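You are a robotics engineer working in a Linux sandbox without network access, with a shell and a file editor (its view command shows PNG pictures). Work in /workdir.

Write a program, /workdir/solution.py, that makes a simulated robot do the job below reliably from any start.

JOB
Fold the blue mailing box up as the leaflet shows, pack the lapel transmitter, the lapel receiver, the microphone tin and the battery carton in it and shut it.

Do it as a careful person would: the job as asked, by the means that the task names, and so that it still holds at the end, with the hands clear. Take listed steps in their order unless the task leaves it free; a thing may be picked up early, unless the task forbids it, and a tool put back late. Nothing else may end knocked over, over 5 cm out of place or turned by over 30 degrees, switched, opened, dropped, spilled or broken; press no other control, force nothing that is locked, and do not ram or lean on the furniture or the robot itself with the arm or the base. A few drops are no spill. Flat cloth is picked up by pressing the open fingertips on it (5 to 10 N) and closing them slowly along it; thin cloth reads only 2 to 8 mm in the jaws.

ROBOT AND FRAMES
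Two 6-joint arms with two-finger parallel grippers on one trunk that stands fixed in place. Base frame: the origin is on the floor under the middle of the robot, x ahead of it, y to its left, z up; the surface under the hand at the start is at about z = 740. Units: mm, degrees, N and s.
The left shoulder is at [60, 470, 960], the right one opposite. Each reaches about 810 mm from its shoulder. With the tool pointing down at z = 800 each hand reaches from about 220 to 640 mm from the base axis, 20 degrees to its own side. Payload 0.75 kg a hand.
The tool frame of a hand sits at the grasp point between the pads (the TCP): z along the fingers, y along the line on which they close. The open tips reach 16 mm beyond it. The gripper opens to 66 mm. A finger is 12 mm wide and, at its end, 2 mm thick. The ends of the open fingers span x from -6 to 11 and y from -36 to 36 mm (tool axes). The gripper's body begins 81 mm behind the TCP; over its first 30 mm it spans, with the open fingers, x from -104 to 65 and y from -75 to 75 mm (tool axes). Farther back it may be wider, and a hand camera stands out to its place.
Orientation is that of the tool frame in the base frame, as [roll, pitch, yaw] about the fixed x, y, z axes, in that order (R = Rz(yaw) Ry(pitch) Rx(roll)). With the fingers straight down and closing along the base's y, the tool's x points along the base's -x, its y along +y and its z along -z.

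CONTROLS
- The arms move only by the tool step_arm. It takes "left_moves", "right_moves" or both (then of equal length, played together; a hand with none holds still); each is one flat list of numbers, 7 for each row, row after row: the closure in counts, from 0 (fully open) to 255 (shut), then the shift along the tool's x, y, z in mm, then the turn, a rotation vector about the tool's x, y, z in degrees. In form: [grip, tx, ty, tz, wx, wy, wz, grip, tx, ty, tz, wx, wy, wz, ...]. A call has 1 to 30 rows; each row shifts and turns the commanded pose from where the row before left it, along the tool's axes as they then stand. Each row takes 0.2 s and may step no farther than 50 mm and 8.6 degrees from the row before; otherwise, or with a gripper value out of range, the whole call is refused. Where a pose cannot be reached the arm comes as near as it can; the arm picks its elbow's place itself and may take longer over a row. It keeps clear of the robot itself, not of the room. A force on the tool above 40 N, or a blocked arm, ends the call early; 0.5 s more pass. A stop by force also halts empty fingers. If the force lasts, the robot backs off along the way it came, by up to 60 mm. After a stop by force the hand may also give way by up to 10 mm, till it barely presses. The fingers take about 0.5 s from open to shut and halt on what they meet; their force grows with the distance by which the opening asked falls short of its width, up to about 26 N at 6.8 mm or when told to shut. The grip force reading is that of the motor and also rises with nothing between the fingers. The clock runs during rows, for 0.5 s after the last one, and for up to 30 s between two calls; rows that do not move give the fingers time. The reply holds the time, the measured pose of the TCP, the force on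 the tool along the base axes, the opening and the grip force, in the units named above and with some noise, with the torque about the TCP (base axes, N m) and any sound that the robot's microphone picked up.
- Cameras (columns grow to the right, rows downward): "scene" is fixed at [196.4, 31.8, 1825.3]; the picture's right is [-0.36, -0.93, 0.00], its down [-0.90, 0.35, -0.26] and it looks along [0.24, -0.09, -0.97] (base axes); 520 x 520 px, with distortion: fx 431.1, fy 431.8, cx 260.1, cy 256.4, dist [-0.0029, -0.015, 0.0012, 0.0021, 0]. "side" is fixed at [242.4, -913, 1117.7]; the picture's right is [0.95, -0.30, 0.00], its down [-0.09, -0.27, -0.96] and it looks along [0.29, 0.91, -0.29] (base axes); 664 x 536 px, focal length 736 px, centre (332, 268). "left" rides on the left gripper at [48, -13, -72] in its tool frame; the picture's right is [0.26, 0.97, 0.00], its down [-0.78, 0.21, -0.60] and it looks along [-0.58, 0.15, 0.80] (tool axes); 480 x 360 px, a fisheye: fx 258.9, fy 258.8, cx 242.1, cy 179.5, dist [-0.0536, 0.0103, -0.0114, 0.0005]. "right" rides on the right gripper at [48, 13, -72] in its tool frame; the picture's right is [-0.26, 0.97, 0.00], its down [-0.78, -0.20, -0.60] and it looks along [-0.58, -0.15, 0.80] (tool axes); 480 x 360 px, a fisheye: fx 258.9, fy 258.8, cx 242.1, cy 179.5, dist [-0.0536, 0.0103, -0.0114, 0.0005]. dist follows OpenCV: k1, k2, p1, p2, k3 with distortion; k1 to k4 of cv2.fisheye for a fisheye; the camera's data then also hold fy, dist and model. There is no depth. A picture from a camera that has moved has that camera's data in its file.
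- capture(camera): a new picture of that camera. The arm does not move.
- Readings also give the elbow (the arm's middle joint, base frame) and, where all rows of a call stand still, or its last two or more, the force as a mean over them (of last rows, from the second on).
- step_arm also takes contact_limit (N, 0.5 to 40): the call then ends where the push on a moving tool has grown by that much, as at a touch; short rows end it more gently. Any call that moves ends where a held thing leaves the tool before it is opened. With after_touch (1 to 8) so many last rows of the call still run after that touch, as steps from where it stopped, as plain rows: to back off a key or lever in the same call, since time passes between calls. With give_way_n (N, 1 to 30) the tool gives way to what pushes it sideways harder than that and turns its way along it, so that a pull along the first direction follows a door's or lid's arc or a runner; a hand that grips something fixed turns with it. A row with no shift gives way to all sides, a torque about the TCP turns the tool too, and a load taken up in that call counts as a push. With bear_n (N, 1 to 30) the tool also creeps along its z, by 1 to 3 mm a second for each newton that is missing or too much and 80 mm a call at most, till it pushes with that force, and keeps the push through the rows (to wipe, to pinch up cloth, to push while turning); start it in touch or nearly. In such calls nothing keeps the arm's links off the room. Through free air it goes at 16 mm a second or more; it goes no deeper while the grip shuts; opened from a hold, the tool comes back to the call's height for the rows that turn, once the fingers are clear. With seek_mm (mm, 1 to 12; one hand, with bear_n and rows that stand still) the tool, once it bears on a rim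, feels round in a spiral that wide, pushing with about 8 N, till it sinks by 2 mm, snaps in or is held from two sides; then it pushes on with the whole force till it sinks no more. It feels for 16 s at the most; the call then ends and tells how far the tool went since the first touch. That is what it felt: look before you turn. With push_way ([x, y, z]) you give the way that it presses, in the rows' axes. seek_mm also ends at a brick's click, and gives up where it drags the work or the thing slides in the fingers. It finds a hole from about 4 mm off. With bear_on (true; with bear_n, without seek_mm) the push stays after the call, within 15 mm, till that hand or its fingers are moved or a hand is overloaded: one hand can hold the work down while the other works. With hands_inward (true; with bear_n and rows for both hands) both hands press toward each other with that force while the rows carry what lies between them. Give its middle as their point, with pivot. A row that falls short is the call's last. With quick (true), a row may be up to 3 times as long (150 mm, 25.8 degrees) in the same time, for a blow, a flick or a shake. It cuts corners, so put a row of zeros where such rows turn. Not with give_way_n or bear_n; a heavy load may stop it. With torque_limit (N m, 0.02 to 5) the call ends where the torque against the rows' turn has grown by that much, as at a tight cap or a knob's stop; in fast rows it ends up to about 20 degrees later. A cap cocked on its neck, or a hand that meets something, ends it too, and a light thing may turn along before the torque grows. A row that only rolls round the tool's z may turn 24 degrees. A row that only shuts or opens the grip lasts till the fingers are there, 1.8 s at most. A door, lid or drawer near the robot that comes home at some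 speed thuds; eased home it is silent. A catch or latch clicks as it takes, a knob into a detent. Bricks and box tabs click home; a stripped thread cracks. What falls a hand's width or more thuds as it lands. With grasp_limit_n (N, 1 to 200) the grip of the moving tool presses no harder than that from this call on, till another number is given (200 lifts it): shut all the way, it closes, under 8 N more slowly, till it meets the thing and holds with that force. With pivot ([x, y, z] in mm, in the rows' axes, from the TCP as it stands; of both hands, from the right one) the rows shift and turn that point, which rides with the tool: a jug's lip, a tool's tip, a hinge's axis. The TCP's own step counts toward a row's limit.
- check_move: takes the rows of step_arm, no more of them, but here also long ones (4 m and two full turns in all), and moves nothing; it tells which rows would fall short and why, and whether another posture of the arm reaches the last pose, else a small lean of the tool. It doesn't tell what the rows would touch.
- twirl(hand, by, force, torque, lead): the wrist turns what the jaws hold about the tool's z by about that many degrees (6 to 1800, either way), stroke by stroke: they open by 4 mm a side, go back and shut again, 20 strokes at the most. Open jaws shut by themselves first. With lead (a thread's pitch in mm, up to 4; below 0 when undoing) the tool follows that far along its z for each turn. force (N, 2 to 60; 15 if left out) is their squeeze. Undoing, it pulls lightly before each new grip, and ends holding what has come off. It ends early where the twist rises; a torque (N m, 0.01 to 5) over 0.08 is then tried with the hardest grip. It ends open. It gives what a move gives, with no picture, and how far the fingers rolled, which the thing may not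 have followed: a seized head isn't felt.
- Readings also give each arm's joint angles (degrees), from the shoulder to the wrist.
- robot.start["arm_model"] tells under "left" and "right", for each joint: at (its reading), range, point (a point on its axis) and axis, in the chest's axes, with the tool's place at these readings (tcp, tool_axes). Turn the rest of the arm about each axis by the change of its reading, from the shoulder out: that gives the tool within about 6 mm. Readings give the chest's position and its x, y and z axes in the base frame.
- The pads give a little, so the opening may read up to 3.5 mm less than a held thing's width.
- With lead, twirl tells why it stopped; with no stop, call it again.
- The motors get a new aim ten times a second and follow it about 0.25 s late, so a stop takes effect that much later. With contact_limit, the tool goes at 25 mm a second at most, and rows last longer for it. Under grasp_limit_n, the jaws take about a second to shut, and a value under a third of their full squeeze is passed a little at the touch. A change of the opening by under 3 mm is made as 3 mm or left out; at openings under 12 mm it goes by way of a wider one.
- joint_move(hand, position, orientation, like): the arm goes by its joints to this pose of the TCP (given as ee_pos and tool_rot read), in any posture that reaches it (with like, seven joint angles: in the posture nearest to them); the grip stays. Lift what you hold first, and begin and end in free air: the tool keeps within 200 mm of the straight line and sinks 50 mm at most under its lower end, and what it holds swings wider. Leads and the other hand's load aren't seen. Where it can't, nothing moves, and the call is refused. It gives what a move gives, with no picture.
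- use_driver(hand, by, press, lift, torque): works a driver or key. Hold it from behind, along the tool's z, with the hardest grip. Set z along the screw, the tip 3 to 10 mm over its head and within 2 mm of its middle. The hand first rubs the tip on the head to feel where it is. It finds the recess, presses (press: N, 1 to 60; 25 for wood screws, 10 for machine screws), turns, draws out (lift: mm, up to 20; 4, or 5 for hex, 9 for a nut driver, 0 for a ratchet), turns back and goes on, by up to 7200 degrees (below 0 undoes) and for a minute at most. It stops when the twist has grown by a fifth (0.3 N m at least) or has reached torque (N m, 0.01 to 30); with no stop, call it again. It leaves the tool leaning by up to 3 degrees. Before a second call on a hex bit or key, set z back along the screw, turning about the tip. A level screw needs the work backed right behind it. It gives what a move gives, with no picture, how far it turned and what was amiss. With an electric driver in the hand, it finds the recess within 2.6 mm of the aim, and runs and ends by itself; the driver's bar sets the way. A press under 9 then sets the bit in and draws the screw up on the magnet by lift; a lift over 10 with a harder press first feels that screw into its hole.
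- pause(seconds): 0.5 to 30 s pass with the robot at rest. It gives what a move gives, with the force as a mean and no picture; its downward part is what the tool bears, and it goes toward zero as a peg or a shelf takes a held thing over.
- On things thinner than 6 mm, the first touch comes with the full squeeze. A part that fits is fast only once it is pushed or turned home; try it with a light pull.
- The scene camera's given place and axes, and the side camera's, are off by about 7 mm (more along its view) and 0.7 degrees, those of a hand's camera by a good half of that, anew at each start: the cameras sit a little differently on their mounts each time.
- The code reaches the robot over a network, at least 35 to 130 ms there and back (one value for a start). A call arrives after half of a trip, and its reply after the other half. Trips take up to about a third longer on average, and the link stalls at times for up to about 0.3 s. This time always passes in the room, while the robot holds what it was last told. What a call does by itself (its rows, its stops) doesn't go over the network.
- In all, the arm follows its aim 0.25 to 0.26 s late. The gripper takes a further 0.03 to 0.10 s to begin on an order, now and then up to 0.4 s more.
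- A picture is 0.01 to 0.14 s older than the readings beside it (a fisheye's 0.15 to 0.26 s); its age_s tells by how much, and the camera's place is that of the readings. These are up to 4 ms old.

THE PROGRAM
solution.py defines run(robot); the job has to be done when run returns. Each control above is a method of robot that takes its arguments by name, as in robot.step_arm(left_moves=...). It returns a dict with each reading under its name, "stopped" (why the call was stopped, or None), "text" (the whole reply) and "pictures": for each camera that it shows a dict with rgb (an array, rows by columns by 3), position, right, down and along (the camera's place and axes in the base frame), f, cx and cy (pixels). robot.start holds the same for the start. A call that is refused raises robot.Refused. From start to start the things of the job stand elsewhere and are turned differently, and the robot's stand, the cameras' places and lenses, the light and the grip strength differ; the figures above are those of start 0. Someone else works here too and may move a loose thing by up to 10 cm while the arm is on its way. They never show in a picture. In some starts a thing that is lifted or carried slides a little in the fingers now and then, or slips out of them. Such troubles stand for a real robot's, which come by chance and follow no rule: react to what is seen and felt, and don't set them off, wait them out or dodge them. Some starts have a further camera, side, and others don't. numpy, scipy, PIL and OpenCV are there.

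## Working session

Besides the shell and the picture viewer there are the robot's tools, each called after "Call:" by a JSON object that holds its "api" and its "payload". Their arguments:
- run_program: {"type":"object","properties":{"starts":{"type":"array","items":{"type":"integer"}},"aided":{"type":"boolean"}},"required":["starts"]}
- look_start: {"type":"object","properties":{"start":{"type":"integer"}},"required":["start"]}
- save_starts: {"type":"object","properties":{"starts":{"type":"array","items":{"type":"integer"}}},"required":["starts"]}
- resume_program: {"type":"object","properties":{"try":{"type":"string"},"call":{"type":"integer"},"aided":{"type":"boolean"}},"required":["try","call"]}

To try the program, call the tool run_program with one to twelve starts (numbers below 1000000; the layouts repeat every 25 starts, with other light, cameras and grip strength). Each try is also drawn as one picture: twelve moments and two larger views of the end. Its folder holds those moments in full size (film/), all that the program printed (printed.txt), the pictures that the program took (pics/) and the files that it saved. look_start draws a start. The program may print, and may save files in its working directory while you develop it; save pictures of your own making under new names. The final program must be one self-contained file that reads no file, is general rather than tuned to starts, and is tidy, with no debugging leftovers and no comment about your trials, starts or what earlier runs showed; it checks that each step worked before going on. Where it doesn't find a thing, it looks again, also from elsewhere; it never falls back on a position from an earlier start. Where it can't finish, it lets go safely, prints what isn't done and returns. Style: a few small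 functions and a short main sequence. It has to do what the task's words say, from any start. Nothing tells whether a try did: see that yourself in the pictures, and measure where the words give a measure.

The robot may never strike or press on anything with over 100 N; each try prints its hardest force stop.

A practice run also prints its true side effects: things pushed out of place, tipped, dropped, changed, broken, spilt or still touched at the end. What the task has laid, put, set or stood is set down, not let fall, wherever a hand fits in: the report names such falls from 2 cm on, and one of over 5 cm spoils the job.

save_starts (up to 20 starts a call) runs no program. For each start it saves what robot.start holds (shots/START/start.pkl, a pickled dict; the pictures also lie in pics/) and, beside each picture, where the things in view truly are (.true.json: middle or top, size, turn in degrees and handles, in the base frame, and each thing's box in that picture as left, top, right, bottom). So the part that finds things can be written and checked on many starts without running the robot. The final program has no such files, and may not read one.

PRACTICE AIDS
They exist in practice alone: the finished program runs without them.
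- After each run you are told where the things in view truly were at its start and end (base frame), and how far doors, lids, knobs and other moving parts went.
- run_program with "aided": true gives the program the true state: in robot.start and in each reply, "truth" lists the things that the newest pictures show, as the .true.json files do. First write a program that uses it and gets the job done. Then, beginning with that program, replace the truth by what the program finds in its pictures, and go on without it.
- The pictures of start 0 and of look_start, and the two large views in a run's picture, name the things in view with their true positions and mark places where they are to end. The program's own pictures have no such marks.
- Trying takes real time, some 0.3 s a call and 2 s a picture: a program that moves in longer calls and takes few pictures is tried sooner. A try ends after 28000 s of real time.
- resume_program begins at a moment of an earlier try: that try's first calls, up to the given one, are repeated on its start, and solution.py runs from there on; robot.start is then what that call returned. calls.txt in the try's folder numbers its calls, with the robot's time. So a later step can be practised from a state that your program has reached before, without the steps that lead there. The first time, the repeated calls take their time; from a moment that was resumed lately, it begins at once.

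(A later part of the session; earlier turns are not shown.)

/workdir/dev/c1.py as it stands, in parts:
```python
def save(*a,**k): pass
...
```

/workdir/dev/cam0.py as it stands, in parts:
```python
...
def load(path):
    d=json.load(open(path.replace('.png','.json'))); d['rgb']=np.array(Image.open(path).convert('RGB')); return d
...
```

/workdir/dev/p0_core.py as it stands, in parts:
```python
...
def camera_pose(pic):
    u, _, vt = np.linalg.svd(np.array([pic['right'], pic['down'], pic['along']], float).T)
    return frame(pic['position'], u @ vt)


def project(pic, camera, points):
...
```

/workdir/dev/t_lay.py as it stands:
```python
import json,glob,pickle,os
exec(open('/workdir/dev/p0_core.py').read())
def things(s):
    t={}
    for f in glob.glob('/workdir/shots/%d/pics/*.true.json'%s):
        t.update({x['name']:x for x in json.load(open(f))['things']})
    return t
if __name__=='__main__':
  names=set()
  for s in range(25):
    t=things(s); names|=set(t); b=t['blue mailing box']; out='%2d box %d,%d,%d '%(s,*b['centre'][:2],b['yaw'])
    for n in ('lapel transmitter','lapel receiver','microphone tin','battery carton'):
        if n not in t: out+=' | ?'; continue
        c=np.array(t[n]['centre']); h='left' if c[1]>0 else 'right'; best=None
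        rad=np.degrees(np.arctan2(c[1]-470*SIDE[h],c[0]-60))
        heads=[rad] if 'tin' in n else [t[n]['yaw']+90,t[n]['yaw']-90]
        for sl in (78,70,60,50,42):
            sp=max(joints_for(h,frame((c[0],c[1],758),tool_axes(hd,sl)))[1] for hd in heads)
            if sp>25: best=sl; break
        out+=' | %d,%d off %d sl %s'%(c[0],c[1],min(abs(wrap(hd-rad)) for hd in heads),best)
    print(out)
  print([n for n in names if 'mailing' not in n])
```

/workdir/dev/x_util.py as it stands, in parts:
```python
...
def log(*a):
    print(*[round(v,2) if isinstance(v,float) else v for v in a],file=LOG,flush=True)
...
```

View /tmp/m.png

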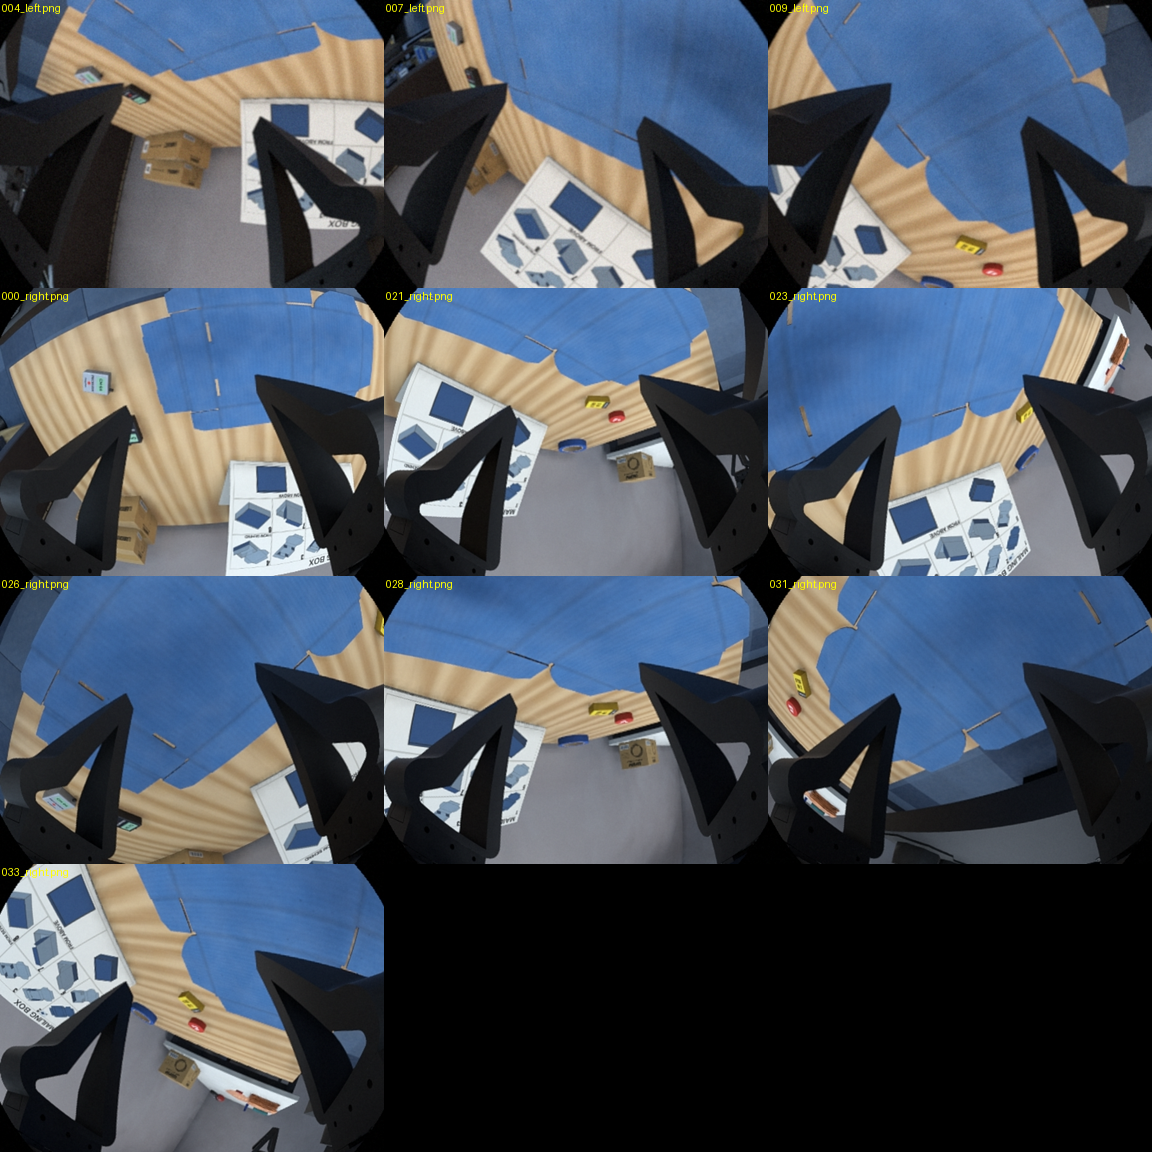

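```bash
cd /workdir; python3 - <<'E'
from PIL import Image
im=Image.open('runs/026_start10/pics/002_scene.png').convert('RGB')
im2=Image.open('start0/pics/000_scene.png').convert('RGB').crop((90,30,310,240)).resize((880,840),Image.LANCZOS).rotate(-22)
M=Image.new('RGB',(1400,840)); M.paste(im,(0,0)); M.paste(im2,(520,0)); M.save('/tmp/m.png')
E
```

```text
(no output)
```

View /tmp/m.png

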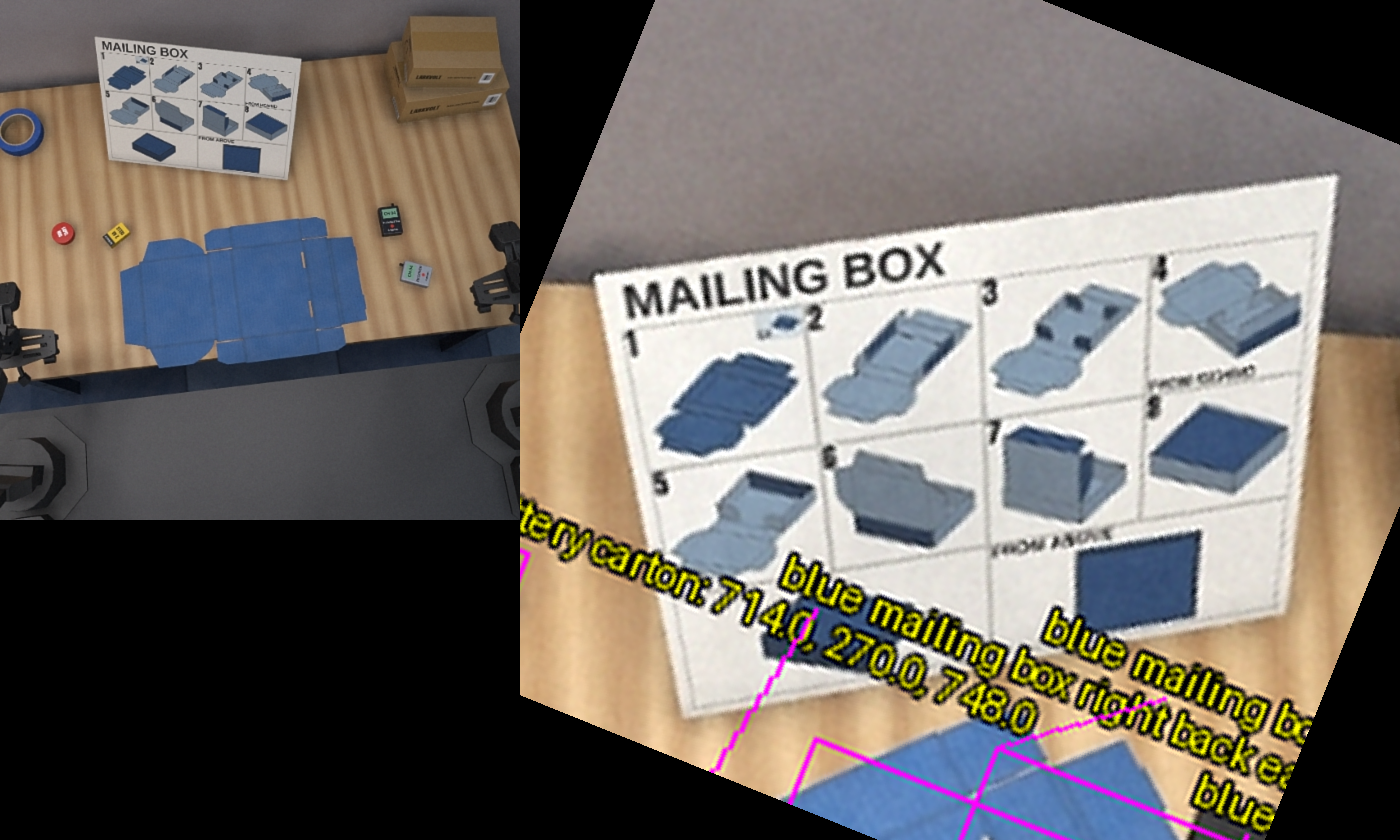

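```bash
cd /workdir; cat > dev/t_col.py <<'E'
import json,glob,pickle,os,sys
exec(open('/workdir/dev/t_lay.py').read().split("if __name__")[0])
from PIL import Image
def start(s): return pickle.load(open('/workdir/shots/%d/start.pkl'%s,'rb'))
def rect(pic,cam,x0,x1,y0,y1,z,mm):
    X,Y=np.meshgrid(np.arange(x1,x0,-mm),np.arange(y1,y0,-mm),indexing='ij')
    px=project(pic,cam,np.stack([X,Y,np.full_like(X,z)],-1)).astype(np.float32)
    return cv2.remap(pic['rgb'],px[...,0],px[...,1],cv2.INTER_LINEAR)
if __name__=='__main__':
    ims=[]
    for s in range(25):
        p=start(s)['pictures']['scene']; ims.append(rect(p,camera_pose(p),130.,950,-780.,780,740,4.))
    ims+= [ims[0]*0]*3
    Image.fromarray(np.vstack([np.hstack(ims[i:i+4]) for i in range(0,28,4)])).save('/tmp/m.png')
E
python3 dev/t_col.py; python3 dev/t_lay.py | tail -1
```

```text
['microphone tin', 'battery carton', 'lapel receiver', 'lapel transmitter']
```

View /tmp/m.png

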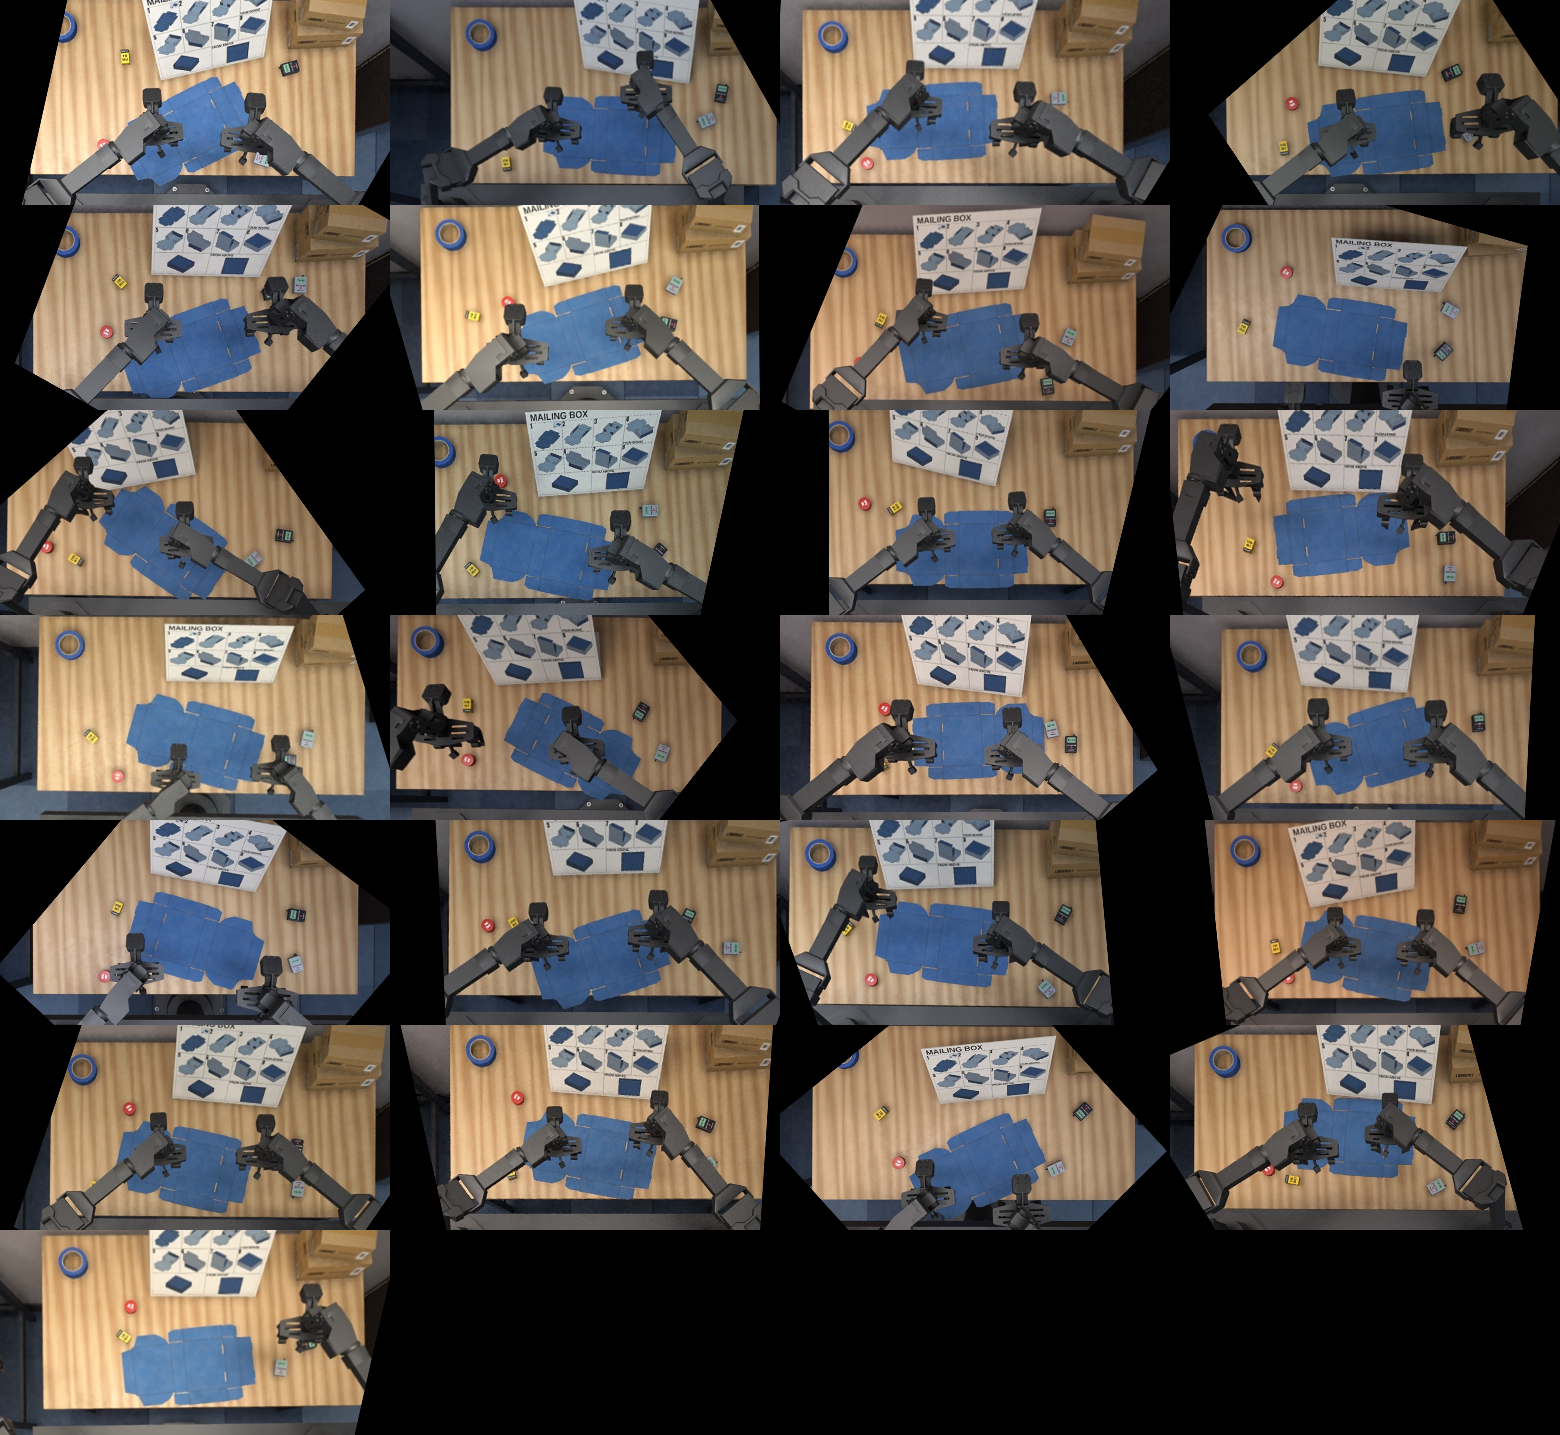

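```bash
cd /workdir; cat > /tmp/a.py <<'E'
exec(open('/workdir/dev/t_col.py').read().split("if __name__=='__main__':\n    ims")[0])
N=('lapel transmitter','lapel receiver','microphone tin','battery carton')
rows=[]
for s in range(25):
    st=start(s); p=st['pictures']['scene']; cam=camera_pose(p); t=things(s)
    im=rect(p,cam,130.,950,-700.,700,740,2.).astype(float)
    b=(im[...,2]-im[...,0])/(im[...,2]+im[...,0]+20); wood=(b<-0.08)&(im.max(2)>70)
    fr=wood.mean(1); xs=950-2*np.flatnonzero(fr>0.15)
    ys=700-2*np.flatnonzero(wood[200:330].mean(0)>0.2)
    print(s,'edge',xs.min(),'y',ys.max(),ys.min(),'z',t['blue mailing box']['foot_top_z'][0],'chest',st['chest position'],'cam',np.round(p['position']).astype(int),'wood',np.median(im[wood],0).astype(int),'card',np.median(im[(b>0.3)&(im[...,2]>90)],0).astype(int),'side' in st['pictures'])
    row=[]
    for n in N:
        c=t[n]['centre'] if n in t else (0,0,0); row.append(rect(p,cam,c[0]-60.,c[0]+60,c[1]-60.,c[1]+60,758,1.5))
    rows.append(np.hstack(row))
rows+=[rows[0]*0]*3
Image.fromarray(np.vstack([np.hstack(rows[i:i+4]) for i in range(0,28,4)])).save('/tmp/m.png')
E
python3 /tmp/a.py
```

```text
0 edge 248 y 646 -640 z 740.0 chest [0.0, -0.0, 959.9] cam [ 196   32 1825] wood [210 174 131] card [ 82 121 176] True
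1 edge 216 y 538 -698 z 740.0 chest [-0.1, 0.0, 960.1] cam [ -72 -348 2180] wood [144 124  99] card [ 53  83 131] True
2 edge 218 y 694 -590 z 740.0 chest [-0.0, 0.1, 960.0] cam [  80  152 1801] wood [174 144 109] card [ 71 104 152] True
3 edge 254 y 556 -698 z 740.0 chest [-0.2, 0.0, 959.9] cam [ 193  185 1806] wood [138 116  85] card [ 50  78 114] True
4 edge 206 y 648 -662 z 740.0 chest [-0.0, -0.1, 959.9] cam [ 232  204 1788] wood [165 139 109] card [ 63  95 145] True
5 edge 244 y 658 -644 z 740.0 chest [0.2, -0.1, 960.0] cam [ 232  -26 1806] wood [205 168 121] card [ 83 123 167] True
6 edge 168 y 662 -642 z 740.0 chest [-0.1, -0.1, 960.1] cam [  20  166 2150] wood [154 119  88] card [ 62  89 129] True
7 edge 244 y 636 -608 z 740.0 chest [0.0, 0.1, 960.1] cam [ 653   15 1833] wood [143 121  98] card [ 55  85 129] True
8 edge 202 y 700 -546 z 740.0 chest [0.1, -0.1, 960.1] cam [   3 -182 2152] wood [159 131  98] card [ 62  91 133] True
9 edge 200 y 600 -534 z 740.0 chest [0.2, -0.0, 959.9] cam [ 174   68 1817] wood [140 122  94] card [ 58  95 144] True
10 edge 256 y 586 -592 z 740.0 chest [0.0, 0.0, 960.1] cam [  50   53 2129] wood [153 124  93] card [ 59  87 129] True
11 edge 208 y 690 -558 z 740.0 chest [-0.1, 0.0, 960.1] cam [ -15   90 1786] wood [157 125  93] card [ 64  93 136] True
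12 edge 236 y 634 -676 z 740.0 chest [0.0, -0.0, 960.0] cam [ 506   92 2193] wood [199 167 125] card [ 77 116 160] True
13 edge 250 y 700 -542 z 740.0 chest [0.0, 0.1, 960.2] cam [ 208 -206 1778] wood [141 112  83] card [ 53  77 113] True
14 edge 232 y 662 -630 z 740.0 chest [-0.1, -0.1, 959.8] cam [ 148 -139 1814] wood [180 143 107] card [ 72 104 151] True
15 edge 196 y 580 -654 z 740.0 chest [0.1, -0.1, 960.0] cam [ 165  -24 1823] wood [151 122  91] card [ 60  88 130] True
16 edge 254 y 650 -648 z 740.0 chest [0.0, 0.0, 960.1] cam [ 477   62 1807] wood [171 145 119] card [ 64  97 150] True
17 edge 250 y 548 -698 z 740.0 chest [0.3, -0.2, 959.8] cam [ 105  -82 1852] wood [150 123  92] card [ 56  86 128] True
18 edge 206 y 700 -530 z 740.0 chest [0.0, -0.0, 960.2] cam [ -80  -27 2155] wood [145 122  96] card [ 59  91 140] True
19 edge 238 y 594 -682 z 740.0 chest [0.1, -0.1, 959.9] cam [  15  -28 2136] wood [158 117  82] card [ 52  69 114] True
20 edge 182 y 582 -698 z 740.0 chest [0.0, 0.0, 960.0] cam [   1  137 2184] wood [161 130  93] card [ 63  93 133] True
21 edge 256 y 540 -698 z 740.0 chest [0.1, -0.2, 960.0] cam [ -12  -93 2169] wood [179 142 102] card [ 68 100 141] True
22 edge 254 y 654 -636 z 740.0 chest [-0.1, -0.1, 960.1] cam [ 561  -70 1861] wood [175 145 112] card [ 64  94 139] True
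23 edge 212 y 686 -572 z 740.0 chest [-0.1, 0.2, 959.9] cam [-100 -156 2088] wood [165 131  94] card [ 65  95 137] True
24 edge 236 y 614 -676 z 740.0 chest [-0.1, -0.1, 959.9] cam [ 132  146 1928] wood [211 169 119] card [ 89 131 175] True
```

View /tmp/m.png

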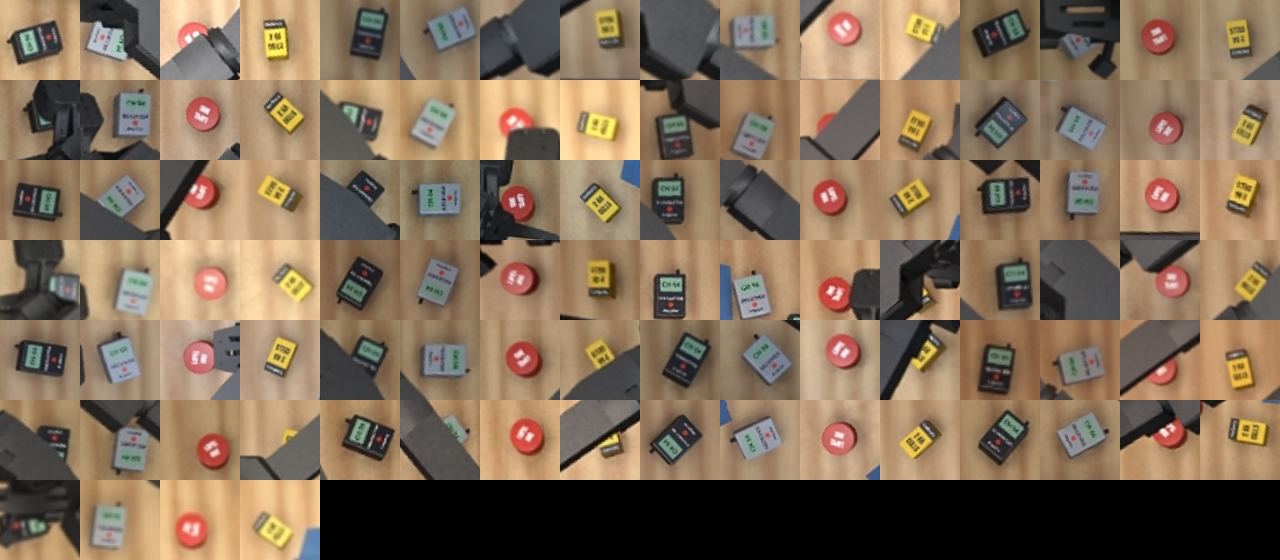

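```bash
cd /workdir; cat > /tmp/a.py <<'E'
exec(open('/workdir/dev/t_col.py').read().split("if __name__=='__main__':\n    ims")[0])
N=('lapel transmitter','lapel receiver','microphone tin','battery carton','blue mailing box lid')
def tints(rgb,wood):
    v=np.log((rgb+8.0)/(wood+8.0)); return np.stack([v[...,0]-v[...,1],v[...,2]-v[...,1],v[...,:2].mean(-1)],-1)
S=520
C=np.full((2*S,3*S,3),255,np.uint8)
for ci,cams in enumerate((('scene',),('left','right'))):
  pts=[]
  for s in range(25):
    st=start(s); t=things(s)
    for c in cams:
        p=st['pictures'][c]; cam=camera_pose(p); rgb=p['rgb'].astype(float)
        b=(rgb[...,2]-rgb[...,0])/(rgb[...,2]+rgb[...,0]+20); wood=np.median(rgb[(b<-0.1)&(rgb.max(2)>70)],0)
        for n in N:
            if n not in t: continue
            x=t[n]['centre']; im=rect(p,cam,x[0]-45.,x[0]+45,x[1]-45.,x[1]+45,755,2.5).reshape(-1,3)
            im=im[im.max(1)>3]; pts.append(np.c_[tints(im.astype(float),wood),im])
  P=np.concatenate(pts); np.random.shuffle(P)
  for k,(a,b) in enumerate(((0,1),(0,2),(1,2))):
    X=np.clip((P[:,a]+1.6)/3.2*S,0,S-1).astype(int); Y=np.clip((1.2-P[:,b])/3.2*S,0,S-1).astype(int)
    for g in np.arange(-2,1.6,0.4):
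        cv2.line(C,(k*S+int((g+1.6)/3.2*S),ci*S),(k*S+int((g+1.6)/3.2*S),ci*S+S),(150,150,150) if abs(g)<.01 else (225,225,225))
        cv2.line(C,(k*S,ci*S+int((1.2-g)/3.2*S)),(k*S+S,ci*S+int((1.2-g)/3.2*S)),(150,150,150) if abs(g)<.01 else (225,225,225))
    C[Y+ci*S,X+k*S]=P[:,3:]
Image.fromarray(C).save('/tmp/m.png')
E
python3 /tmp/a.py
```

```text
(no output)
```

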